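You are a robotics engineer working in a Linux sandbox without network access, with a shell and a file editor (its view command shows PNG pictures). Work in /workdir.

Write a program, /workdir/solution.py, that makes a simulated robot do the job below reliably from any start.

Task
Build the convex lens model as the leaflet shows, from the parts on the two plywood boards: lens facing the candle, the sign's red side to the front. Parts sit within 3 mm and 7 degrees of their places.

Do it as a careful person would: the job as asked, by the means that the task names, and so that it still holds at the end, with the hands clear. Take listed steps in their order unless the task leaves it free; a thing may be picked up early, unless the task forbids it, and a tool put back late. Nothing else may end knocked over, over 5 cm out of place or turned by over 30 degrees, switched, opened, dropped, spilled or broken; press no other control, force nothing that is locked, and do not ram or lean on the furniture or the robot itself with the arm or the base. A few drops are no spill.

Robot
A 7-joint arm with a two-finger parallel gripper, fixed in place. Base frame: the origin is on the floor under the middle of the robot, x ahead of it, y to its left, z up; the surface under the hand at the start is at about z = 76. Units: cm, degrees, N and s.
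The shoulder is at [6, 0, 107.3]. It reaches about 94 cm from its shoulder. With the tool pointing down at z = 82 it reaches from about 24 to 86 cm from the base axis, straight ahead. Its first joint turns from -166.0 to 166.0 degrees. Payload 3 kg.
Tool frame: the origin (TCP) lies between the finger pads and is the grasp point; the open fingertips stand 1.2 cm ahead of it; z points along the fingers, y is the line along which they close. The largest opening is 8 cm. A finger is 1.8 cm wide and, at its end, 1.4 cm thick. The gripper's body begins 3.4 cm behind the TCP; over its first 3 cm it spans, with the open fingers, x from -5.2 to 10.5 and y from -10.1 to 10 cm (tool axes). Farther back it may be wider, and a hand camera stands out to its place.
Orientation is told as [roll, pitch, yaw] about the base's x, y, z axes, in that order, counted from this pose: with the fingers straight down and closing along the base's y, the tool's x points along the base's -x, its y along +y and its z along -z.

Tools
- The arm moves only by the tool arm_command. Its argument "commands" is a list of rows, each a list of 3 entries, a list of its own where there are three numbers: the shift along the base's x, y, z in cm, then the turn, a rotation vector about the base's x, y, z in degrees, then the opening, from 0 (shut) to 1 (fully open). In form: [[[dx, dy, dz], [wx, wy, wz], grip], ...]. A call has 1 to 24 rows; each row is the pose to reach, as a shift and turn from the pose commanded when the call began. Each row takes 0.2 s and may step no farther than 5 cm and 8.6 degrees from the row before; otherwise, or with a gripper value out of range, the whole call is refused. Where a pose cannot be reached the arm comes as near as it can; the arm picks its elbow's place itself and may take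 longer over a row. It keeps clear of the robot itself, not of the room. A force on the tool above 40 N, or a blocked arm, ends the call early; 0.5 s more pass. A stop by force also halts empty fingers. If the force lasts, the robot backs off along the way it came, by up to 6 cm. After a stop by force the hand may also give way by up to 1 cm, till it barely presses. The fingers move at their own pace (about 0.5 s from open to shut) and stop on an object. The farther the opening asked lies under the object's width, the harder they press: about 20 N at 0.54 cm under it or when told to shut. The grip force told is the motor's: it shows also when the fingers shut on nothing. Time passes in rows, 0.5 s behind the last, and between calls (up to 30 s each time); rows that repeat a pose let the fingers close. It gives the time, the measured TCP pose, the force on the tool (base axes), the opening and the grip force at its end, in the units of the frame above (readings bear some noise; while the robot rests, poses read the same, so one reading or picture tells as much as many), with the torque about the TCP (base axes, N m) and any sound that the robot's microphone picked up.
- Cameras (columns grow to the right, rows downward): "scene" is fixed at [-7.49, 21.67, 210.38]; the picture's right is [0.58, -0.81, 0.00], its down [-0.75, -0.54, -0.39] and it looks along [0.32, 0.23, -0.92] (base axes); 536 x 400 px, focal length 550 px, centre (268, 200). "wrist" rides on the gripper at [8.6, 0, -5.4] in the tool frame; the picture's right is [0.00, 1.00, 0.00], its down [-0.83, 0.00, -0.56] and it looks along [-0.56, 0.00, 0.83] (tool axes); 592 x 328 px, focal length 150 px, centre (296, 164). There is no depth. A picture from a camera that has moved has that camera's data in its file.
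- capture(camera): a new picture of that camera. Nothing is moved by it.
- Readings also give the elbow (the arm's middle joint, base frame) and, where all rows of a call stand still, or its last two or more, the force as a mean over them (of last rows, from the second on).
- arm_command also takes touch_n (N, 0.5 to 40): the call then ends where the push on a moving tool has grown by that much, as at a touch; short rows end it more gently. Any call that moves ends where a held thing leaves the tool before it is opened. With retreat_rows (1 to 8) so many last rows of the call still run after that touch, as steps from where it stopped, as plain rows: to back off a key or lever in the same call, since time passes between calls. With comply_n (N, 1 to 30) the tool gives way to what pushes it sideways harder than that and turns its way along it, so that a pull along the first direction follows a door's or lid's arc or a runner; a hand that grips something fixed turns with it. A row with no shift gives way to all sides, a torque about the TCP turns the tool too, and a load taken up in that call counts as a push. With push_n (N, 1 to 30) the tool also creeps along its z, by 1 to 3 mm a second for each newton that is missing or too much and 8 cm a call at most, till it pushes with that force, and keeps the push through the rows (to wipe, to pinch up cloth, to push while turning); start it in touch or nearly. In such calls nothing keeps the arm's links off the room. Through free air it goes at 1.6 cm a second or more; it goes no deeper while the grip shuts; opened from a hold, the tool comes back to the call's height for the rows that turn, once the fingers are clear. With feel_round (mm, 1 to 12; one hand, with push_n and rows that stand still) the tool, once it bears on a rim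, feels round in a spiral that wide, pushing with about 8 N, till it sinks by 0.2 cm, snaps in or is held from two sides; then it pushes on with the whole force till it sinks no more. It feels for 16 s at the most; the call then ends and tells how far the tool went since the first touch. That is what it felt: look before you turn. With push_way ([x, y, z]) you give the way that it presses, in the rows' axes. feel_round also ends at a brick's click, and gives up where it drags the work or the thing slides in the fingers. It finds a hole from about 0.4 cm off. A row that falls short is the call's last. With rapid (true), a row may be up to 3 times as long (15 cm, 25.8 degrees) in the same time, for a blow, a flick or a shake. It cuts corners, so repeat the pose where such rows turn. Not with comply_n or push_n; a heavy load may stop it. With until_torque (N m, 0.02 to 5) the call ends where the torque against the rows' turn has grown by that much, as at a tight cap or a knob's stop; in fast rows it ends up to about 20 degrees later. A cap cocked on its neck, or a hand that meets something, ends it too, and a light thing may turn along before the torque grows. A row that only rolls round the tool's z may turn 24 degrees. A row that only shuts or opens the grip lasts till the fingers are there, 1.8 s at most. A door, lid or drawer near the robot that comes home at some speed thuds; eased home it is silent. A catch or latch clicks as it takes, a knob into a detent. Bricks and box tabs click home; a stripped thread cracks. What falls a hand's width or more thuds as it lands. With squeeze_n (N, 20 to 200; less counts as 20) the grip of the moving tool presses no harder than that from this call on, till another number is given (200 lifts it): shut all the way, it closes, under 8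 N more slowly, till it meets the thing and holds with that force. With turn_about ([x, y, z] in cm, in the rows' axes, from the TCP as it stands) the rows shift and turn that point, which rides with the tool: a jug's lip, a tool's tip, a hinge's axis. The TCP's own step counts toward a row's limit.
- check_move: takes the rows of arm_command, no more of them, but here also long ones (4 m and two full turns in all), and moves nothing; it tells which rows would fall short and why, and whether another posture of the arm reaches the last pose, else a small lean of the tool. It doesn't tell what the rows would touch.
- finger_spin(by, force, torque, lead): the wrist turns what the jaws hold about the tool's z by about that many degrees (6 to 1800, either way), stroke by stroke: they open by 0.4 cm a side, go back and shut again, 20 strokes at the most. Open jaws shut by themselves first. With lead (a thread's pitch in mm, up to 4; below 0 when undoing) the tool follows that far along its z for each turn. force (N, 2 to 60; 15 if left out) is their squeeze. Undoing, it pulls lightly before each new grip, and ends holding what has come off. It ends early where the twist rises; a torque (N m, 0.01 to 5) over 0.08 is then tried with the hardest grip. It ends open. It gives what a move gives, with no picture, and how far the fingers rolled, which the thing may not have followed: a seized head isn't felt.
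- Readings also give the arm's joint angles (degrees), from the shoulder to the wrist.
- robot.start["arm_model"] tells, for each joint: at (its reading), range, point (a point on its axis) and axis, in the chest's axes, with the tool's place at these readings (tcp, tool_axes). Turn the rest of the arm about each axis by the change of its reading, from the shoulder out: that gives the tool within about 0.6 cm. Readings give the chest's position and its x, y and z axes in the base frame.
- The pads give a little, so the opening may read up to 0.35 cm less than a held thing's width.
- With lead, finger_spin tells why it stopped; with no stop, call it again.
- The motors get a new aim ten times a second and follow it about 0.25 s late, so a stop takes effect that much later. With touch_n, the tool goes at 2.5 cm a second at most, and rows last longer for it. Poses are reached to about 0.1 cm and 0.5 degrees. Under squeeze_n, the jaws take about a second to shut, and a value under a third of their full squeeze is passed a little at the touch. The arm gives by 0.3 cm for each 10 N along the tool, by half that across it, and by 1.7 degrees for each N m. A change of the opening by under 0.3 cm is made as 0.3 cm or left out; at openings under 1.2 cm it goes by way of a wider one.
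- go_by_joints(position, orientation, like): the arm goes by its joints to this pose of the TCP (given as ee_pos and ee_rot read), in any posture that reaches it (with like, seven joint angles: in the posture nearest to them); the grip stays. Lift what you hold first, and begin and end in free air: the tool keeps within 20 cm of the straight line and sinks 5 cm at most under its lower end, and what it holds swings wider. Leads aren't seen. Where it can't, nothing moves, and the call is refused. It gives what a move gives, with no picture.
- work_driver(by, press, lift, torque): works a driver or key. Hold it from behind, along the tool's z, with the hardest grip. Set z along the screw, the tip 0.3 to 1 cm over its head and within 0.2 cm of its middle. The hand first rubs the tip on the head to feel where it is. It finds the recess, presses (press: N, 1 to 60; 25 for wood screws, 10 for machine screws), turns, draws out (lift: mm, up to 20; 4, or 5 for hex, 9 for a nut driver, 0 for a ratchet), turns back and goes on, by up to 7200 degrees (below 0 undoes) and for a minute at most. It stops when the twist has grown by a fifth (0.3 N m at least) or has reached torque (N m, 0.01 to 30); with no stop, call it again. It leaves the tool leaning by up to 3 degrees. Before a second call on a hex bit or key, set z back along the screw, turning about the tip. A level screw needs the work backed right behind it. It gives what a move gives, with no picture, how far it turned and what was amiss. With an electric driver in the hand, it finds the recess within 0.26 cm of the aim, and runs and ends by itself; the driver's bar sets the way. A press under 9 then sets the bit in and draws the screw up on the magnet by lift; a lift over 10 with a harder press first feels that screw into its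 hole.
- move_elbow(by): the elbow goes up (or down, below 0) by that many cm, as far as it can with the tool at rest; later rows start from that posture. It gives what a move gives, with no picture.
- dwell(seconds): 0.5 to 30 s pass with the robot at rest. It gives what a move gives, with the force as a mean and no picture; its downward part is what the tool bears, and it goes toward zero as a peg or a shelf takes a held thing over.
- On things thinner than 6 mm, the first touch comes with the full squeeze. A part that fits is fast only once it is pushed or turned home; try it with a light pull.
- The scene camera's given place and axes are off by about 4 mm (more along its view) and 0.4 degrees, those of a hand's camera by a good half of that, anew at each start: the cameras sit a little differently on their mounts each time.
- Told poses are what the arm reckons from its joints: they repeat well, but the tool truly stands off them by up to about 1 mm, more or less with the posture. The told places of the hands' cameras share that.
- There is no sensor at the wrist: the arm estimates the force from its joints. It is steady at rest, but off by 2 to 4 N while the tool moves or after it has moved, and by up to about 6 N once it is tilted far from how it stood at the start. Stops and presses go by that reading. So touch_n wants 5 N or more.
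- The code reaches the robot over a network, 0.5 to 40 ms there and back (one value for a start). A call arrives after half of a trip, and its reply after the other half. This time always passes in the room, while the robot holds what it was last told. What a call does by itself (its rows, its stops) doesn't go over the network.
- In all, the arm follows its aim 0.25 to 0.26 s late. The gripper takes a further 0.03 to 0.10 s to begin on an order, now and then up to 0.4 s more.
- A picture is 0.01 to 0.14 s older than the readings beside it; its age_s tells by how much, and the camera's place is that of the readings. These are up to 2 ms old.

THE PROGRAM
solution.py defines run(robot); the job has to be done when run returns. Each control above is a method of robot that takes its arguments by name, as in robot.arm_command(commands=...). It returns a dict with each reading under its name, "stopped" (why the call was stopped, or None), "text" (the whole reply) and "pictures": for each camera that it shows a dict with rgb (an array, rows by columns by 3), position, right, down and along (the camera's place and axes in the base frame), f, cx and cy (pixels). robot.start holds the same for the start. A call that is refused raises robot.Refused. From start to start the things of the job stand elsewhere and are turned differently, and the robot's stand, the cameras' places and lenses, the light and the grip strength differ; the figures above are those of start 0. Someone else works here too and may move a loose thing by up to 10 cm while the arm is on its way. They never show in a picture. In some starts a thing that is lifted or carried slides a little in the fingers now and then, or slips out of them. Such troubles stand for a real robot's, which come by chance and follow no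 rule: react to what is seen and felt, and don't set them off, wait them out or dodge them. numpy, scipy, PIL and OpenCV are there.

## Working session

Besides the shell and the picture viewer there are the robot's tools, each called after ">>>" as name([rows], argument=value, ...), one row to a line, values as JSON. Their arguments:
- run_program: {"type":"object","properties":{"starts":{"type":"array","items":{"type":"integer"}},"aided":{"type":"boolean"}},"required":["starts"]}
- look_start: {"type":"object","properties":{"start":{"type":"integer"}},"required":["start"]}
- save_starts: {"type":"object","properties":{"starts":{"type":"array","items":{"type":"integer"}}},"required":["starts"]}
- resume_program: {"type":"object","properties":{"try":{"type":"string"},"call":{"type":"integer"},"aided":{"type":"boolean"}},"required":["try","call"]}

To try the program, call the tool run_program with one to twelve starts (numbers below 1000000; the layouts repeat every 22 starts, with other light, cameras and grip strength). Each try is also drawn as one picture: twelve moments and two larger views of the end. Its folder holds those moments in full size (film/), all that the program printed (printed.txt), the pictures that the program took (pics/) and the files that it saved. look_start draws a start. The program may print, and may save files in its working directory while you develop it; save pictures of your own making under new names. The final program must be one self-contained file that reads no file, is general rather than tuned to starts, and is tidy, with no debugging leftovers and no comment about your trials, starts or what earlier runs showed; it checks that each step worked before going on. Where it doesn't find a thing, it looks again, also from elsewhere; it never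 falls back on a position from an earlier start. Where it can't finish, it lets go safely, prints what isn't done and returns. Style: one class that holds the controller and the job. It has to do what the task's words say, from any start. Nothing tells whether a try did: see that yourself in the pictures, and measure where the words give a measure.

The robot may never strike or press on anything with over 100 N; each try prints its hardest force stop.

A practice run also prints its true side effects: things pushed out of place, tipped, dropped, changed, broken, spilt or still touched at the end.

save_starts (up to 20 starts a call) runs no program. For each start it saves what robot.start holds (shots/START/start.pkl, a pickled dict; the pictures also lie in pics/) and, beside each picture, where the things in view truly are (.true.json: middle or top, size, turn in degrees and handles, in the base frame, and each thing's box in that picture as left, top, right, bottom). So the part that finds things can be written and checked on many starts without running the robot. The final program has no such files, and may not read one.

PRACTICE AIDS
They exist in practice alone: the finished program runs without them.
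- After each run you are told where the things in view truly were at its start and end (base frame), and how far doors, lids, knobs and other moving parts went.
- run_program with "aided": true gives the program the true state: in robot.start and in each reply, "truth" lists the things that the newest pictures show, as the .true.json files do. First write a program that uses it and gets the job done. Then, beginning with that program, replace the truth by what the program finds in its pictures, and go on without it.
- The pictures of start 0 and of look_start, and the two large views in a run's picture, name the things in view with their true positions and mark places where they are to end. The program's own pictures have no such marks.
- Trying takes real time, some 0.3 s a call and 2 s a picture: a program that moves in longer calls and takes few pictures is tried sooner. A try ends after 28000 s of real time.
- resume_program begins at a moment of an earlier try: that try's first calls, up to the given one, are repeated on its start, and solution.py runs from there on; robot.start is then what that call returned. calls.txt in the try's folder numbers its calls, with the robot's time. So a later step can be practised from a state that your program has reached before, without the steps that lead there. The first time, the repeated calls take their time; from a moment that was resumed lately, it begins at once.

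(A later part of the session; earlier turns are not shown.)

```bash
cd /workdir && cat src/f_survey.py src/g_plan.py
```

```text
    # ------------------------------------------------------------------ learning where everything is

    def agreement(self, thing, pose, sights):
        """From about -1 to 1: how well the pictures bear out a pose. Too little in view counts as no evidence."""
        got, most = self.score(thing.shape.marks, pose[None], sights, .05)[:, 0]
        return got / max(most, .25)

    def move(self, thing, pose):
        """Notes a new pose of a thing, and so of the parts that stand in it."""
        for part in self.things.values():
            if part.support is thing:
                part.pose = pose @ invert(thing.pose) @ part.pose
        thing.pose = pose

    def locate(self, thing, views, middle, radius, least=SURE):
        """Searches pictures for a thing and notes its pose, if it is there. Gives the likeliest poses."""
        found = self.search(thing, self.sights(thing, views), middle, radius)
        if not found or found[0].got < least * max(found[0].most, .5 * len(views)):
            return []
        self.move(thing, found[0].pose)
        return found

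    def measure(self, thing, views, play, reach=.35, tries=None):
        """Corrects the pose of a thing that is about where it is noted, or at one of the tries. Tells if it is."""
        sights, pose = self.sights(thing, views), thing.pose
        if tries is not None:
            pose = tries[self.score(thing.shape.marks, tries, sights, .1)[0].argmax()]
        pose = self.fit(thing.shape.marks, pose, sights, play, reach=reach)
        if self.agreement(thing, pose, sights) < LEAST_SEEN.get(thing.kind, SURE):
            return False
        self.move(thing, pose)
        return True

    @staticmethod
    def foot(thing, pose):
        corners = carry(pose, thing.shape.corners)
        return corners[corners[:, 2] < corners[:, 2].min() + 1].mean(0)

    def measure_slotted(self, thing, views):
        """Measures a part that stands in a slot or hole, where a tall one may lean either way."""
        tries = None
        if thing.name in STORED:
            foot = self.foot(thing, thing.pose) + .5 * Z
            axes = unit(np.cross(Z, GRIPS[thing.kind].closings @ thing.pose[:3, :3].T))
            tries = chain(shift(foot), turn(axes[:, None], np.arange(12.)), shift(-foot), thing.pose)
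            tries = tries[self.lean(thing.shape, tries) < 7.5]
        return self.measure(thing, views, SLOTTED_PLAY, .45, tries if tries is not None and len(tries) else None)

    def find_base(self):
        here = self.tool()[:3, 3]
        pictures = self.robot.start["pictures"]
        for view in (self.view(pictures["wrist"]), make_view(pictures["scene"])):
            if self.locate(self.base, [view], here, 50, .45):
                return
        bearing = np.degrees(np.arctan2(here[1], here[0]))
        for aside in bearing + np.array([0, -40, 40, -80, 80]):
            place = turn(Z, aside)[:3, 0] * 55
            if self.locate(self.base, [self.look_down(place, aside)], place, 45, .45):
                return
        raise RuntimeError("the base wasn't found")

    def facing(self):
        """The base's pose, turned about if need be so that its y points away from the robot."""
        away = self.base.pose[:3, 1] @ (self.base.pose[:3, 3] - self.shoulder) > 0
        return self.base.pose @ turn(Z, 0 if away else 180)

    def overview(self, x, y=-8):
        """A picture from high above a place near the base."""
        return self.look_down(carry(self.facing(), [(x, y, 0)])[0], heading(self.facing()) + 90)

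    def survey(self):
        """Finds the base, the boards and the leaflet from above, checks the hand camera, and finds the parts."""
        self.find_base()
        middle = self.base.pose[:3, 3]
        above = [self.overview(-18), self.overview(18)]
        if not self.locate(self.base, above, middle, 12):
            raise RuntimeError("the base wasn't found again")
        for name in FIXTURES[1:]:
            views = list(above)
            for place in ((0, 0), (-38, -5), (38, -5), None):
                if self.locate(self.things[name], views[-2:], middle, 52) or place is None:
                    break
                views.append(self.overview(*place))
        for name, (board, place) in STORED.items():
            part, board = self.things[name], self.things[board]
            if board.pose is None:
                raise RuntimeError(f"the {board.name} wasn't found")
            part.support, part.pose = board, board.pose @ place
        self.calibrate(above)
        for name, parts in (("lens board", ["cup", "cap"]), ("screen board", ["first block", "second block"])):
            self.survey_board(self.things[name], [self.things[part] for part in parts])
        self.headroom = 0.0

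    def feel_base(self):
        """The height of the base's top, from a light touch with the fingertips."""
        self.opening = 1.5
        tool = shift(carry(self.facing(), [(-8, 0, FINGERTIP)])[0]) @ turn(Z, heading(self.facing()) + 90) @ DOWN
        self.travel(shift(0, 0, HEADROOM) @ tool)
        above = self.aim
        self.follow(self.line(above, shift(0, 0, 1.5) @ tool))
        met = self.creep(shift(0, 0, -1.5) @ tool, .1, PRESS)
        height = self.tool()[2, 3] - FINGERTIP
        self.follow(self.line(self.aim, above))
        if not met:
            raise RuntimeError("the base wasn't felt")
        return height

    def calibrate(self, above):
        """Learns how the hand camera truly sits on its mount, from a touch and views of the base from all sides."""
        views, facing = list(above), self.facing()
        for x, side in ((-5, (0, .6, 1)), (0, (-.7, 0, 1)), (5, (0, -.6, 1)), (0, (.7, 0, 1))):
            views.append(self.look_at(carry(facing, [(x, 0, 0)])[0], 19, facing[:3, :3] @ side))
        for reach, felt in ((.8, False), (.4, False), (.6, True), (.3, True)):
            if felt and reach > .5:
                self.base.pose[2, 3] = self.feel_base()
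            self.base.pose = self.fit(self.base.shape.marks, self.base.pose, self.sights(self.base, views),
                                      (2, 2, .002 if felt else 1, .05, .05, 5), reach=reach, calibrate=True)
        if self.agreement(self.base, self.base.pose, self.sights(self.base, views)) < SURE:
            raise RuntimeError("the views of the base don't agree")
        self.table = self.base.pose[2, 3] - 2 * self.base.shape.boxes[0, 3, 2]

    def survey_board(self, board, loose):
        middle = board.pose[:3, 3]
        views = [self.look_at(middle, 25, Z)]
        views.append(self.look_at(middle, 24, earlier=views))
        self.move(board, self.rest(board, board.pose))
        if not self.measure(board, views, RESTING_PLAY, .8):
            self.scout(board, middle)
        for thing in self.things.values():
            if thing.support is board:
                self.measure_slotted(thing, views)
        for thing in loose:
            if not self.locate(thing, views, middle, 21, FAINT):
                self.scout(thing, middle)

    def scout(self, thing, place):
        """Looks for a thing from high up: round a place, then over the boards and the base."""
        headroom, self.headroom, seen = self.headroom, HEADROOM, []
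        try:
            for place in [place] * 2 + [self.things[name].pose[:3, 3] for name in SUPPORTS]:
                place = np.append(place[:2], self.table + 2)
                seen.append(self.look_at(place, 25, None if seen else Z, seen))
                seen.append(self.look_at(place, 22, earlier=seen))
                if self.locate(thing, seen[-2:], place, 28, FAINT):
                    return
            raise RuntimeError(f"the {thing.name} wasn't found")
        finally:
            self.headroom = headroom

    def keep_track(self, view, but=None):
        """Finds anew what a picture doesn't show where it was. Tells whether anything has moved."""
        moved = False
        for thing in (self.things[name] for name in SUPPORTS + LOOSE):
            if thing is not but and thing is not self.held and thing.support is None:
                noted = thing.pose
                got, most = self.score(thing.shape.marks, noted[None], self.sights(thing, [view]), .15)[:, 0]
                if most > .35 and got < .1 * most and self.locate(thing, [view], noted[:3, 3], 12, .45):
                    moved |= np.linalg.norm(thing.pose[:3, 3] - noted[:3, 3]) > .7
        return moved

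    def look_closely(self, thing, earlier):
        middle = carry(thing.pose, thing.shape.corners).mean(0)
        return self.look_at(middle, 9 + .6 * thing.shape.size, earlier=earlier, subject=thing)

    def find_slotted(self, thing):
        """Looks from several sides at a part that should stand in a slot or hole. Tells whether it does."""
        views, support = [], thing.support
        for _ in range(4):
            views.append(self.look_closely(thing, views))
            self.keep_track(views[-1])
            if not self.measure(support, views, SUPPORT_PLAY):
                self.scout(support, support.pose[:3, 3])
                views = []
            elif len(views) > 1 and self.measure_slotted(thing, views):
                for holder in self.holders(thing, support):
                    self.measure(holder, views, HOLDER_PLAY)
                return True
        thing.support, thing.seated = None, False
        return False

    def find(self, thing):
        """Looks at a part from near by, until views from different sides leave no doubt about how it stands."""
        if thing.support is not None and self.find_slotted(thing):
            return
        views, screen = [], self.things["screen"]
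        for _ in range(8):
            views.append(self.look_closely(thing, views))
            self.keep_track(views[-1], thing)
            middle = thing.pose[:3, 3]
            if len(views) > 1 and screen.support is not None and np.linalg.norm(screen.pose[:3, 3] - middle) < 20:
                self.measure_slotted(screen, views)
            found = self.locate(thing, views, middle, 2.5) if len(views) > 1 else []
            if not found or self.agreement(thing, thing.pose, self.sights(thing, views[-1:])) < FAINT:
                views = views[-1:]
                if not self.locate(thing, views, middle, 12):
                    self.scout(thing, middle)
                    views = []
            elif len(found) == 1 or len(views) > 3 or found[0].got - found[1].got > .25 * found[0].got ** .5:
                return
        raise RuntimeError(f"the {thing.name} wasn't made out")

    # ------------------------------------------------------------------ choosing grips

    @staticmethod
    def width(thing, grips):
        """How wide a part is between the pads."""
        if thing.kind == "cup":
            return np.full(grips.shape[:-2], CUP_WIDTH)
        return np.ptp(grips[..., :3, 1] @ thing.shape.corners.T, axis=-1)

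    def effort(self, thing, poses, grips):
        """What it costs to take or leave a part at these poses by these grips: infinite where there is no room."""
        size = (poses @ grips).shape[:-2]
        tools = (poses @ grips).reshape(-1, 4, 4)
        openings = np.broadcast_to(self.width(thing, grips) + SPARE_OPENING, size).ravel()
        slant = angle_between(tools[:, :3, 2], -Z)
        costs = np.where((slant < 62) & (np.abs(tools[:, 2, 1]) < .45), slant / 90, np.inf)
        obstacles = self.obstacles([thing])
        for lift, back in ((0, 0), (SINKING[thing.kind] + 1.5, 0), (0, STANDOFF / 2), (0, STANDOFF)):
            left = np.flatnonzero(np.isfinite(costs))
            for some in np.array_split(left, len(left) // 5000 + 1):
                at = shift(0, 0, lift) @ tools[some] @ shift(0, 0, -back)
                gaps = self.clearance(at, openings[some], obstacles, .5)
                costs[some] += self.posture(at).strain / 4 + np.where(gaps > 0, .5 - gaps, np.inf)
        return costs.reshape(size)

    def efforts(self, thing, poses):
        """For each pose of a part and each of its grips: the least effort, and which twin of the pose gives it."""
        costs = self.effort(thing, (poses[:, None] @ thing.shape.twins)[:, :, None], GRIPS[thing.kind].poses)
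        return costs.min(1) + GRIPS[thing.kind].costs, costs.argmin(1)

    def rough_grip(self, thing):
        """A grip that isn't square to the part, for getting it out of a tight place; None if there is none."""
        tools = chain(shift(thing.pose[:3, 3]), turn(Z, np.arange(0, 360, 6.)), turn(Y, np.arange(-45, 46, 5.)),
                      turn(X, np.arange(-15, 16, 5.)), DOWN, shift([-.5, 0, .5], 0, [[-.7], [-1.2]]))
        grips = invert(thing.pose) @ tools
        askew = angle_between(grips[:, None, :3, 1], GRIPS[thing.kind].closings).min(1)
        grips, askew = grips[askew < 40], askew[askew < 40]
        costs = self.effort(thing, thing.pose, grips) + askew / 15
        return grips[costs.argmin()] if np.isfinite(costs.min()) else None

    def waystations(self, thing):
        """Poses in which a part can be set down clear of all else: upright, or lying as it does now."""
        places = np.concatenate([carry(self.things[name].pose, [(x, y, 0) for x, y in spots]) for name, spots in SPOTS.items()])
        stances = thing.shape.stances
        likeness = chain(stances, thing.shape.twins)[:, 2, :3] @ thing.pose[2, :3]
        turns = chain(turn(Z, np.arange(0, 360, 30.)), stances[sorted({0, 1, likeness.argmax() // len(thing.shape.twins)})])
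        turns = turns[self.distinct(thing.shape, turns, np.zeros(len(turns)), len(turns), .2)]
        poses = self.rest(thing, chain(shift(places), turns))
        others = self.obstacles([thing] + [self.things[name] for name in SUPPORTS])[1:]
        return poses[box_gaps(carry_boxes(poses, thing.shape.boxes), others, 2).min(-1) > 1.5]

    def plan(self, thing, goal, shunned=None):
        """The next grip on a part and, if no one grip can take it to the goal, where to set it down first.

        With places to shun, the part is set down far from them in any case. Gives None if there is no way.
        """
        grips = GRIPS[thing.kind]
        if len(thing.shape.twins) > 4:
            up = thing.pose[2, :3]
            thing.pose = thing.pose @ turn(Z, np.degrees(np.arctan2(up[1], up[0])))
        (take, leave), (twins, _) = self.efforts(thing, np.stack([thing.pose, goal]))
        take += .3 * thing.failures * self.random.random(len(take))

        def grip(index):
            return thing.shape.twins[twins[index]] @ grips.poses[index]

        direct = take + leave if shunned is None else np.full(1, np.inf)
        if direct.min() < 4 or thing.name not in LOOSE:
            return (grip(direct.argmin()), None) if np.isfinite(direct.min()) else None

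        # A part may be set down a little askew, and tips onto its face as the fingers open.
        stations = self.waystations(thing)
        there, station_twins = self.efforts(thing, stations)
        skews = np.arange(-TIPPING[thing.kind], TIPPING[thing.kind] + 1)
        index = np.arange(len(take))[:, None]
        beside = np.clip(index + skews, 0, len(take) - 1)
        arrivals = there[:, beside] + np.where((index + skews) // grips.slants == index // grips.slants,
                                               np.abs(skews) / (1 + skews.max()), np.inf)
        arrive = arrivals.min(-1)
        onward = (there + leave).min(1)
        onward = np.minimum(onward, REGRIP + (there + (arrive + onward[:, None]).min(0)).min(1))
        if shunned is not None:
            near = np.linalg.norm(stations[:, None, :2, 3] - shunned[:, :2], axis=-1).min(1) < ELBOW_ROOM
            onward = np.where(near, np.inf, np.minimum(onward, 10 + there.min(1)))
        total = take + arrive + onward[:, None] + REGRIP
        if direct.min() < total.min():
            return grip(direct.argmin()), None
        if np.isinf(total.min()):
            rough = self.rough_grip(thing) if np.isfinite(onward.min()) else None
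            station = None if rough is None else self.parking(thing, rough, stations, onward)
            return None if station is None else (rough, station)
        station, first = np.unravel_index(total.argmin(), total.shape)
        level = beside[first, arrivals[station, first].argmin()]
        tool = stations[station] @ thing.shape.twins[station_twins[station, level]] @ grips.poses[level]
        return grip(first), self.rest(thing, tool @ invert(grip(first)))

    def parking(self, thing, grip, stations, costs=0):
        """The best pose among these stations in which to leave a part that is held by this grip; None if none does."""
        poses = stations[:, None] @ thing.shape.twins
        costs = (self.effort(thing, poses, grip) + np.reshape(costs, (-1, 1))
                 + angle_between(poses[..., 2, :3], thing.pose[2, :3]) / 10)
        return poses.reshape(-1, 4, 4)[costs.argmin()] if np.isfinite(costs.min()) else None

    def hindrance(self, thing, goal):
        """The loose part that keeps the hand from this part or from its goal."""
        others = [self.things[name] for name in LOOSE if name != thing.name and self.things[name].support is None]
        for other in sorted(others, key=lambda t: np.linalg.norm(t.pose[:3, 3] - thing.pose[:3, 3])):
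            noted, other.pose = other.pose, None
            way = self.plan(thing, goal)
            other.pose = noted
            if way:
                return other
        raise RuntimeError(f"no grip takes the {thing.name} to its place")
```

```bash
cd /workdir && cat src/h_handle.py src/i_job.py; cat replay.py t10.py
```

```text
    # ------------------------------------------------------------------ handling parts

    def squared(self, thing, in_hand, pivot):
        """A part's pose in the hand, turned about a point till the part lies flat against the pads."""
        ways = GRIPS[thing.kind].closings @ in_hand[:3, :3].T
        way = ways[ways[:, 1].argmax()]
        return shift(pivot) @ turn(unit(np.cross(way, Y)), angle_between(way, Y)) @ shift(-pivot) @ in_hand

    def pick(self, thing, grip):
        """Takes a part by a grip and lifts it clear."""
        self.opening = self.width(thing, grip) + SPARE_OPENING
        self.travel(thing.pose @ grip @ shift(0, 0, -STANDOFF))
        views = [self.look()]
        if self.keep_track(views[0]):
            raise RuntimeError(f"things have moved round the {thing.name}")
        level = thing.name in LOOSE and self.lean(thing.shape, thing.pose) < 8
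        noted, play = thing.pose, LEVEL_PLAY if level else PROPPED_PLAY
        self.measure(thing, views, play)
        tool = thing.pose @ grip
        self.follow(self.line(self.aim, tool @ shift(0, 0, -STANDOFF)))
        if self.creep(tool):
            self.draw_back()
            raise RuntimeError(f"the fingers didn't get round the {thing.name}")
        thing.pose = noted
        self.measure(thing, views + [self.look()], play)
        self.held, in_hand = thing, invert(self.tool()) @ thing.pose
        self.gripped = self.squared(thing, in_hand, in_hand[:3, 3] * Y)
        self.gripped[1, 3] = 0
        self.in_hand = self.gripped
        self.command(self.aim[None], hold=4, squeeze_n=SQUEEZE)
        self.command(self.aim[None], hold=2)
        width = self.width(thing, invert(self.in_hand))
        if not self.holding() or not .85 * width - .1 < self.reading["width"] < width + .25:
            self.release()
            raise RuntimeError(f"the fingers didn't close on the {thing.name} as they should")
        self.opening, thing.support, thing.seated = self.reading["width"], None, False
        if self.creep(shift(0, 0, SINKING[thing.kind] + 1.5) @ self.aim, .3, 15):
            raise RuntimeError(f"the {thing.name} didn't come up")
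        self.measure_held(self.look())

    def holding(self):
        return self.reading["width"] > .1 and self.reading["grasp_force"] > 1

    def release(self):
        """Opens a little and draws the fingers back."""
        thing, self.held = self.held, None
        thing.pose = self.tool() @ self.in_hand
        self.opening = max(self.reading["width"], self.width(thing, invert(self.in_hand))) + SPARE_OPENING
        self.command(self.aim[None], hold=5)
        self.draw_back()

    def slid(self, sights):
        """The pose in the hand that fits a picture best, if the held part may have slid and turned between the pads."""
        thing, tool = self.held, self.tool()
        along = unit((self.gripped[:3, 3] - self.mount[:3, 3]) * (1, 0, 1))
        ways = np.array([.45 * np.cross(Y, along), .2 * along])
        rows, slides, count = self.thinned(thing.shape.marks, 50), np.zeros((1, 3)), 1200
        for scale in (1, .3, .12, .05):
            slides = (slides[:, None] + scale * self.random.normal(size=(count, 3))).reshape(-1, 3)
            poses = shift(slides[:, :2] @ ways) @ turn(Y, 9 * slides[:, 2]) @ self.gripped
            got, most = self.score(rows if scale == 1 else edges(rows), tool @ poses, sights, .2 * scale)
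            order = np.argsort(.015 * dot(slides, slides) - (got - .4 * most) / max(np.median(most), .1))
            slides, count = slides[order[:20]], 20
        return poses[order[0]]

    def measure_held(self, view):
        """Corrects the pose of the held part in the hand."""
        thing, tool = self.held, self.tool()
        if not self.holding():
            raise RuntimeError(f"the {thing.name} slipped out")
        sights, rows = self.sights(thing, [view]), thing.shape.marks
        anchors = [self.gripped, self.slid(sights)]
        poses = np.array([self.fit(rows, tool @ anchor, sights, HELD_PLAY, tool[:3, :3], .3) for anchor in anchors])
        got, most = self.score(edges(rows), poses, sights, .02)
        merits = self.merits = (got - .4 * most) / max(most.max(), .01)
        best = int(merits[1] > merits[0] + SLIDE_EVIDENCE)
        got, most = self.score(rows, poses[best, None], sights, .05)[:, 0]
        if most > .35 and got < .1 * most:
            raise RuntimeError(f"the {thing.name} isn't in the hand as it should be")
        foot = carry(invert(tool), [self.foot(thing, poses[best])])[0]
        self.gripped, self.in_hand = anchors[best], self.squared(thing, invert(tool) @ poses[best], foot)

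    def lower(self, tool):
        """Lowers the held part till it bears. Gives how far above the aimed-at pose it stays."""
        way = tool[2, 3] - self.tool()[2, 3] - OVERSHOOT
        self.creep(shift(0, 0, way) @ self.aim, .1, PRESS)
        return self.tool()[2, 3] - tool[2, 3]

    def hang_lower(self, by):
        """Takes in that the held part hangs lower than noted: along the line of sight, which pictures show worst."""
        sight = unit(self.foot(self.held, self.tool() @ self.in_hand) - (self.tool() @ self.mount)[:3, 3])
        self.gripped = shift(-by * sight[2] / (sight[2] ** 2 + .15) * sight @ self.tool()[:3, :3]) @ self.gripped

    def ease(self):
        """Takes the arm's push off a part that bears on something."""
        self.command((shift(0, 0, max(self.tool()[2, 3] - self.aim[2, 3], 0)) @ self.aim)[None], hold=1)

    def wedge(self):
        """Turns the held screen a little, till it bears on opposite walls of its two slots and so can't lean."""
        seated, middle = self.aim, (self.aim @ self.in_hand)[:3, 3]
        turned = shift(middle) @ turn(Z, self.random.choice((-WEDGING, WEDGING))) @ shift(-middle) @ seated
        self.creep(shift(0, 0, .2) @ seated, .1)
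        self.command(self.line(self.aim, shift(0, 0, .2) @ turned, 1, .5), hold=2)
        self.creep(turned, .1)

    def set_down(self, thing, pose):
        self.travel(shift(0, 0, 1.5) @ pose @ invert(self.in_hand))
        self.measure_held(self.look())
        self.lower(self.rest(thing, self.tool() @ self.in_hand) @ invert(self.in_hand))
        self.ease()
        self.release()

    def holders(self, thing, support):
        return [self.things[name] for name in HOLDERS.get(thing.name, ()) if support is self.base]

    def goal(self, thing, support):
        """Where a part goes on its board, or on the base, given how the parts that hold it have come to stand."""
        if support is not self.base:
            return support.pose @ (ROOMY_SLOT if thing.name == "sign" else STORED[thing.name][1])
        offsets = [part.pose[:3, 3] - (support.pose @ PLACES[part.name])[:3, 3] for part in self.holders(thing, support)]
        return shift(np.mean(offsets or [np.zeros(3)], 0) * (1, 1, 0)) @ support.pose @ PLACES[thing.name]

    def insert(self, thing, support):
        """Sets the held part into its place on the base, or back into its slot on a board."""
        def tool(height):
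            return shift(0, 0, height) @ self.goal(thing, support) @ twin @ invert(self.in_hand)

        def sight():
            view = self.look()
            self.measure_held(view)
            if not self.measure(support, [view], SUPPORT_PLAY):
                self.keep_track(view)
                raise RuntimeError(f"the {support.name} isn't where it was")
            for holder in self.holders(thing, support):
                self.measure(holder, [view], HOLDER_PLAY)

        sinking = SINKING[thing.kind] if support is self.base else SLOT_DEPTH
        twins = thing.shape.twins
        twin = twins[self.effort(thing, self.goal(thing, support) @ twins, invert(self.in_hand)).argmin()]
        self.travel(tool(sinking + 1.5))
        sight()
        self.creep(tool(sinking + .5))
        for nudge in NUDGES:
            sight()
            self.settle(shift(support.pose[:3, :2] @ nudge) @ tool(sinking + .2))
            left = self.lower(tool(0))
            if left < .4 * sinking:
                self.ease()
                if thing.kind == "screen" and support is self.base:
                    self.wedge()
                self.release()
                thing.support = support
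                return
            if left > sinking - .15:
                self.hang_lower(left - sinking)
            self.creep(shift(0, 0, .5 + max(sinking - left, 0)) @ self.tool())
        raise RuntimeError(f"the {thing.name} doesn't go into its place")

    def free_hand(self):
        """After a mishap: finds a part that slipped out, or puts down one that is still held."""
        thing = self.held
        if thing is None:
            return
        self.command(self.aim[None], hold=3)
        thing.pose = self.tool() @ self.in_hand
        if not self.holding():
            self.held, self.opening, thing.pose = None, 2.0, self.rest(thing, thing.pose)
            self.scout(thing, thing.pose[:3, 3])
        elif thing.name in STORED:
            self.insert(thing, self.things[STORED[thing.name][0]])
        else:
            station = self.parking(thing, invert(self.in_hand), self.waystations(thing))
            if station is None:
                raise RuntimeError(f"there is no room to put the {thing.name} down")
            self.set_down(thing, station)

    # ------------------------------------------------------------------ the job

    def misplacement(self, thing):
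        """How far a part is noted to be from its place, in cm and degrees. Heights are the least sure."""
        errors = invert(PLACES[thing.name]) @ invert(self.base.pose) @ thing.pose @ thing.shape.twins
        x, y, z = PLACES[thing.name][:3, :3] @ errors[0, :3, 3]
        angles = (angle_between(errors[:, :3, 2], Z) if len(errors) > 4
                  else np.linalg.norm(turn_between(np.eye(4), errors), axis=-1))
        return np.linalg.norm([x, y, max(abs(z) - .08, 0)]), angles.min()

    def sits_well(self, thing, limit=WELL_SEATED):
        """Whether a part is noted to be in its place. The more often it was tried, the less is asked."""
        if thing.support is not self.base:
            return False
        distance, angle = self.misplacement(thing)
        return distance < min(limit + .02 * thing.failures, .29) and angle < min(5 + .5 * thing.failures, 6.8)

    def bring(self, thing, support):
        """Takes a part one grip nearer to its place on a support, or moves aside what is in its way."""
        moved, goal = thing, self.goal(thing, support)
        way = self.plan(thing, goal)
        if way is None:
            moved = self.hindrance(thing, goal)
            self.find(moved)
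            way = self.plan(moved, self.goal(moved, self.base), np.stack([thing.pose, goal])[:, :3, 3])
        if way is None:
            raise RuntimeError(f"the {moved.name} is in the way")
        grip, station = way
        self.checked = False
        self.pick(moved, grip)
        if station is None:
            self.insert(thing, support)
        else:
            self.set_down(moved, station)

    def advance(self, thing):
        """Finds a part and, unless it sits well in its place, does the next thing that gets it there."""
        rider = next((self.things[name] for name in HOLDERS if thing.name in HOLDERS[name]), None)
        ridden = rider is not None and rider.support is self.base
        self.find(thing)
        thing.seated = self.sits_well(thing, WELL_CENTRED if thing.kind == "cup" and not rider.seated else WELL_SEATED)
        if thing.seated:
            return
        thing.failures += thing.support is self.base
        for holder in self.holders(thing, thing.support):
            if not self.sits_well(holder, WELL_CENTRED + .04):
                holder.seated = False
                return
        if ridden and self.find_slotted(rider):
            self.bring(rider, self.things[STORED[rider.name][0]])
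        else:
            self.bring(thing, self.base)

    def check_model(self):
        """Looks the whole model over, and marks the parts that need a closer look."""
        facing, views = self.facing(), []
        for x, side in ((-10, (.5, -.6, 1)), (-10, (.5, .6, 1)), (6, (-.3, .6, 1)), (6, (0, -.7, 1))):
            views.append(self.look_at(carry(facing, [(x, 0, 3)])[0], 17, facing[:3, :3] @ side))
        self.measure(self.base, views, SUPPORT_PLAY)
        for thing in (self.things[name] for name in PARTS):
            thing.seated = self.measure_slotted(thing, views) and self.sits_well(thing)
        self.checked = True

    def assemble(self):
        """Works on the first part of the leaflet that isn't in its place, till all are and a last check agrees."""
        for _ in range(MOST_STEPS):
            thing = next((self.things[name] for name in PARTS if not self.things[name].seated), None)
            if thing is None and self.checked:
                return
            if thing is None:
                self.check_model()
                continue
            if thing.failures > MOST_FAILURES:
                raise RuntimeError(f"the {thing.name} couldn't be set in its place")
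            try:
                self.free_hand()
                self.advance(thing)
            except (RuntimeError, self.robot.Refused) as trouble:
                self.report(trouble)
                thing.failures += 1

    def let_go(self):
        """Leaves the hand empty and well above the work."""
        if self.held is not None:
            try:
                self.free_hand()
            except (RuntimeError, self.robot.Refused):
                if self.held is not None:
                    self.creep(shift(0, 0, self.table - self.aim[2, 3]) @ self.aim, .3, PRESS)
                    self.release()
        if self.base.pose is not None:
            self.overview(0, -18)

    def report(self, trouble):
        print(trouble)

    def build(self):
        try:
            self.survey()
            self.assemble()
        except (RuntimeError, self.robot.Refused) as trouble:
            self.report(trouble)
        try:
            self.let_go()
        except (RuntimeError, self.robot.Refused) as trouble:
            self.report(trouble)
        missing = [name for name in PARTS if not self.things[name].seated]
        print("Not in place: " + ", ".join(missing) if missing else "The model is built.")


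def run(robot):
    LensModelBuilder(robot).build()
from devview import *
import glob,sys
def load(run):
    d=sorted(glob.glob(f'/workdir/runs/{run}*'))[-1]
    S=pickle.load(open(d+'/shots.pkl','rb'))
    start=pickle.load(open('/workdir/shots/0/start.pkl','rb'))
    b=LensModelBuilder(Fake(start))
    return b,S
def at(b,S,i,j=None):
    """state as noted when shot j was taken; view of shot i"""
    s=S[i if j is None else j]
    for n,p in s['poses'].items(): b.things[n].pose=p
    for n,p in s.get('supports',{}).items(): b.things[n].support=p and b.things[p]
    b.gripped=s.get('gripped')
    b.held=s['held'] and b.things[s['held']]; b.in_hand=s['in_hand']; b.mount_error=s['mount']; b.table=s['table']; b.headroom=0
    b.reading=S[i]['reading']; b.aim=b.tool(); b.opening=b.reading['width']
    v=b.view(S[i]['shot']); v.rgb=S[i]['shot']['rgb']; return v
def overlay(b,v,items,box_,s=6):
    x0,y0,x1,y1=box_
    im=cv2.resize(v.rgb[y0:y1,x0:x1,::-1],None,fx=s,fy=s,interpolation=cv2.INTER_CUBIC)
    im=(255*(im/255.)**.6).astype(np.uint8)
    for (t,pose),col in zip(items,[(255,0,255),(0,255,255),(0,255,0),(255,255,0)]):
        depth=b.sights(t,[v])[0][1]; rows=t.shape.marks
        q=in_sight(v,depth,(invert(b.camera(v))@pose)[None],rows[rows[:,KIND]>WHITE])
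        for u,w in (q.pixels-(x0,y0))*s: cv2.circle(im,(int(u),int(w)),1,col,-1)
    return im
from replay import *
import collections
rng=np.random.default_rng(1)
R=collections.defaultdict(list); F=collections.defaultdict(list)
for run in sys.argv[1:]:
    b,S=load(run); anchor=None; n=0
    for i,s in enumerate(S):
        if not s['held']: anchor=None; continue
        if anchor is None: anchor=s['in_hand']; n=0
        n+=1
        if n>2: continue
        v=at(b,S,i); t=b.held
        if not b.holding(): continue
        b.gripped=anchor
        try: b.measure_held(v)
        except RuntimeError as e: print(run,i,e); continue
        F[t.kind].append(round(b.merits[1]-b.merits[0],2))
        if b.gripped is not anchor: print('false',run,i,t.kind,b.merits); continue
        ref=b.in_hand; foot=carry(invert(b.tool()@ref),[b.foot(t,b.tool()@ref)])
        for k in range(2):
            d=rng.uniform(-1,1,3)*(.5,.5,8)
            b.gripped=shift(d[0],0,d[1])@turn(Y,d[2])@anchor; g=b.gripped
            try: b.measure_held(v)
            except RuntimeError as e: R[t.kind].append((9,9,9,9,0)); continue
            e=(carry(b.in_hand,foot)-carry(ref,foot))[0]; ray=unit(carry(ref,foot)[0]-b.mount[:3,3])
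            R[t.kind].append((abs(e@np.cross(Y,ray))*10,abs(e@ray)*10,abs(turn_between(ref,b.in_hand)[1]),abs(e[1])*10,b.gripped is not g))
for k,r in R.items():
    r=np.array(r,float); print(k,len(r),'across/along/rot/y  med',np.median(r[:,:4],0),'p90',np.percentile(r[:,:4],90,0),'det',r[:,4].mean().round(2),'no-slide margins',sorted(F[k])[-4:])
```

```bash
cd /workdir && cut -c1-190 runs/024_start6/log.txt | grep -vE "^[0-9]+  (measure|locate)" | head -70; ls runs/024_start6; ls runs | tr '\n' ' '
```

```text
75    STOP stopped in row 18: touch;'s line, as far alon [1.3, 1.0, 2.9] None w 1.5
77 felt 78.43 seen 78.34
77 calib d[ 0.5  0.4 -0.9]mm r[-0.   0.1  0. ] [40.82 49.65 78.43] h161.2 t0.1 0.77
140 PLAN first block [22.44 69.82 79.32] h71.5 t0.0 tool tilt 0.0 grip [0.  0.  1.1] station None
161    true in hand [0.2  0.04 1.18] noted [0.03 0.   1.06]
161  held block [18] [0.4 0.4] d[ 0.  -0.7 -0. ]mm r[ 0.   0.1 -0. ] w 2.38 alt d[-0.   0.   0.1]mm r[-0.   1.1  0. ]
161  picked w 2.38 16.2
164    STOP stopped in row 10: the held thing left the to [1.8, 0.8, 1.2] None w 0.0
164 TROUBLE the arm stopped on its way: stopped in row 10: the held thing left the tool; the commanded pose is now the measured one
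189 PLAN first block [35.67 63.36 77.38] h-144.2 t90.0 tool tilt 30.0 grip [0.  0.7 0.4] station [34.67 53.32 80.34] h-60.0 t20.0
206    true in hand [-0.12  0.03  1.04] noted [-0.03  0.    0.86]
206  held block [25] [0.25 0.24] d[-0.2 -1.  -0.2]mm r[-0. -0.  0.] w 2.38 alt d[-0.4  0.   0. ]mm r[-0.  -0.3 -0. ]
206  picked w 2.38 15.8
212    true in hand [-0.09 -0.09  1.1 ] noted [-0.04 -0.1   0.85]
212  held block [26] [0.31 0.32] d[-0.4 -0.1 -0.3]mm r[-0.   0.1  0. ] w 2.38 alt d[-0.6  0.  -0.3]mm r[-0.  -1.8 -0. ]
216  LOWER block from d[-0.   0.  15.3]mm r[ 0.  0. -0.] -> d[ 0.1 -1.   0.4]mm r[ 0.1 -0.2  0. ] left 0.04 F [-0.1 -2.3  6.3]
229 PLAN first block [35.29 53.69 80.08] h119.3 t0.0 tool tilt 0.0 grip [0.  0.  1.1] station None
244    true in hand [-0.   -0.07  1.15] noted [-0.04  0.    1.04]
244  held block [31] [0.11 0.25] d[-0.1 -0.6 -0.2]mm r[-0.   0.1 -0. ] w 2.38 alt d[ 1.2  0.  -1. ]mm r[-0.   1.8  0. ]
244  picked w 2.38 16.6
249    STOP stopped in row 24: the held thing left the to [0.1, 0.3, 0.6] None w 0.59
249 TROUBLE the arm stopped on its way: stopped in row 24: the held thing left the tool; the commanded pose is now the measured one
272 PLAN first block [46.49 47.35 80.11] h36.1 t0.0 tool tilt 0.0 grip [0.  0.  0.8] station None
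289    true in hand [-0.    0.03  1.03] noted [0.   0.   0.83]
289  held block [38] [0.29 0.3 ] d[ 0.  -0.5 -0.1]mm r[ 0. -0.  0.] w 2.38 alt d[ 0.1  0.  -0.4]mm r[ 0.  2. -0.]
289  picked w 2.38 16.1
292    true in hand [-0.37  0.03  2.32] noted [ 0.01 -0.05  0.82]
292  held block [39] [-0.27  0.18] d[ 0.  -0.7 -0. ]mm r[ 0.  0. -0.] w 2.32 alt d[1.1 0.  9.2]mm r[-0. -1.  0.]
294    STOP stopped in row 3: touch;'s line, as far along [0.3, 0.7, 2.8] None w 2.32
294    true in hand [-0.32  0.    2.35] noted [ 0.   -0.07  0.83]
294  held block [40] [-0.32  0.15] d[ 0.1 -0.7  0. ]mm r[ 0. -0. -0.] w 2.32 alt d[2.4 0.  6.6]mm r[-0. -6. -0.]
295    STOP stopped in row 3: touch;'s line, as far along [0.7, 1.4, 1.2] None w 2.32
297    STOP stopped in row 5: touch;'s line, as far along [-0.3, 0.3, 3.7] None w 2.32
297  LOWER block from d[-0.8 -0.2 22.4]mm r[-0.3  0.2  0.3] -> d[-0.4  1.  22.1]mm r[0.2 0.  0.2] left 2.21 F [-1.  -1.1  2.5]
298    true in hand [-0.37  0.07  2.27] noted [ 0.01 -0.07  0.83]
298  held block [41] [-0.36  0.13] d[-0.1 -0.1 -0.1]mm r[-0. -0. -0.] w 2.32 alt d[4.7 0.  4.2]mm r[-0. -1.  0.]
305    STOP stopped in row 10: touch;'s line, as far alon [1.2, 0.9, 2.2] None w 2.34
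305  LOWER block from d[-0.1 -1.  12.5]mm r[-0.8  0.2  0.1] -> d[0.2 1.5 4.7]mm r[-0.2  0.3  0.1] left 0.47 F [-1.4 -4.  -6. ]
306    true in hand [-0.44  0.02  2.27] noted [-1.07 -0.02  1.81]
306  held block [42] [-0.34  0.16] d[ 0.1 -0.4  0.1]mm r[-0. -0.  0.] w 2.34 alt d[4.7 0.  2.8]mm r[-0.  -5.2 -0. ]
313    STOP stopped in row 13: touch;'s line, as far alon [0.1, -0.4, 2.4] None w 2.34
313  LOWER block from d[-0.5  0.3 12. ]mm r[-0.3 -0.2 -0.1] -> d[-0.1 -0.6  4.6]mm r[-0.5  0.  -0.2] left 0.46 F [-5.2 -1.6 -2.4]
314    true in hand [-0.46  0.03  2.28] noted [-1.05 -0.05  1.83]
314  held block [43] [-0.45  0.14] d[-0.  0.  0.]mm r[-0.  0. -0.] w 2.34 alt d[4.4 0.  2.9]mm r[-0.  -5.2 -0. ]
321    STOP stopped in row 14: touch;'s line, as far alon [2.2, 2.2, 1.5] None w 2.34
321  LOWER block from d[-0.8 -0.3 11.1]mm r[-0.2 -0.  -0.2] -> d[-0.1 -1.   4.5]mm r[-0.4  0.2 -0.2] left 0.45 F [0.7 0.4 0.3]
323    true in hand [-0.46  0.06  2.42] noted [-1.06 -0.01  1.82]
323  held block [44] [-0.39  0.23] d[0.  0.2 0. ]mm r[-0.  0. -0.] w 2.32 alt d[5.9 0.  3.7]mm r[-0.  -4.4  0. ]
328    STOP stopped in row 12: touch;'s line, as far alon [1.0, 3.0, 1.7] None w 2.32
328  LOWER block from d[ 0.2  0.4 12.2]mm r[-0.2 -0.  -0. ] -> d[0.1 0.2 6.7]mm r[ 0.1 -0.   0.1] left 0.67 F [-1.4 -0.3 -0.9]
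329    true in hand [-0.48  0.08  2.41] noted [-1.06  0.01  1.82]
329  held block [45] [-0.41  0.14] d[0.1 0.6 0.1]mm r[ 0.  0. -0.] w 2.32 alt d[3.2 0.  5.5]mm r[-0.  -6.1 -0. ]
335    STOP stopped in row 10: touch;'s line, as far alon [0.7, 0.8, 3.0] None w 2.32
335  LOWER block from d[-0.   0.1 10.1]mm r[ 0.2 -0.   0.1] -> d[ 0.1 -0.7  6.3]mm r[ 0.2 -0.   0.1] left 0.63 F [0.4 0.3 0.4]
336    true in hand [-0.53  0.1   2.42] noted [-1.05  0.05  1.83]
336  held block [46] [-0.33  0.12] d[0.1 0.2 0.1]mm r[-0.  0. -0.] w 2.32 alt d[3.6 0.  5.1]mm r[-0.  -3.5  0. ]
343    STOP stopped in row 11: touch;'s line, as far alon [4.9, 0.4, 1.4] None w 2.32
343  LOWER block from d[ 0.6 -0.2 11.1]mm r[0.1 0.2 0.1] -> d[0.8 0.1 6.2]mm r[-0.3  0.5 -0.1] left 0.62 F [ 0.4 -0.9 -0.7]
344    true in hand [-0.47  0.11  2.38] noted [-1.05  0.    1.83]
344  held block [47] [-0.31  0.18] d[0.1 0.4 0.1]mm r[ 0.  0. -0.] w 2.32 alt d[4.4 0.  4.3]mm r[-0.  -3.6  0. ]
351    STOP stopped in row 11: touch;'s line, as far alon [-2.0, 2.4, 2.6] None w 2.32
351  LOWER block from d[-0.3 -0.1 10.3]mm r[ 0.2 -0.7  0.2] -> d[-0.6 -0.5  6.4]mm r[ 0.3 -0.7  0.2] left 0.64 F [-1.1  0.7  1.4]
352    true in hand [-0.47  0.09  2.4 ] noted [-1.05  0.02  1.83]
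352  held block [48] [-0.33  0.15] d[-0.  0. -0.]mm r[-0.  0.  0.] w 2.32 alt d[4.1 0.  3.8]mm r[-0.  -6.6 -0. ]
358    STOP stopped in row 10: touch;'s line, as far alon [2.0, 3.0, 1.7] None w 2.32
358  LOWER block from d[-0.7  1.4 11.2]mm r[-0.3  0.3 -0.1] -> d[0.  1.1 6.7]mm r[-0.5  0.5 -0.2] left 0.67 F [-0.1 -0.7 -0.4]
360    true in hand [-0.52  0.1   2.43] noted [-1.06 -0.01  1.82]
360  held block [49] [-0.33  0.16] d[ 0.1 -0.5  0. ]mm r[-0. -0.  0.] w 2.32 alt d[4.1 0.  3.6]mm r[-0.  -8.7 -0. ]
366    STOP stopped in row 12: touch;'s line, as far alon [1.5, 0.1, 2.3] None w 2.32
366  LOWER block from d[-0.3 -1.3 11.4]mm r[ 0.7 -0.2  0.1] -> d[ 0.2 -2.   6. ]mm r[ 0.6 -0.1  0. ] left 0.60 F [-1.3  2.4 -0.6]
calls.txt
film
film.png
log.txt
pics
printed.txt
shots.pkl
solution.py
truths.pkl
002_start1 004_start1 005_start1 006_start2 007_start19 008_start19 009_start19 010_start0 010_start1 010_start11 010_start12 010_start15 010_start17 010_start20 010_start3 010_start4 010_start6 010_start7 010_start8 011_start5 012_start5 013_start5 013_start9 014_start9 015_start5 015_start9 016_start5 017_start5 018_start5 019_start5 020_start5 021_start5 022_start0 022_start1 022_start2 022_start3 022_start4 022_start9 023_start2 023_start4 024_start10 024_start3 024_start6 024_start7 024_start8 024_start9 
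```

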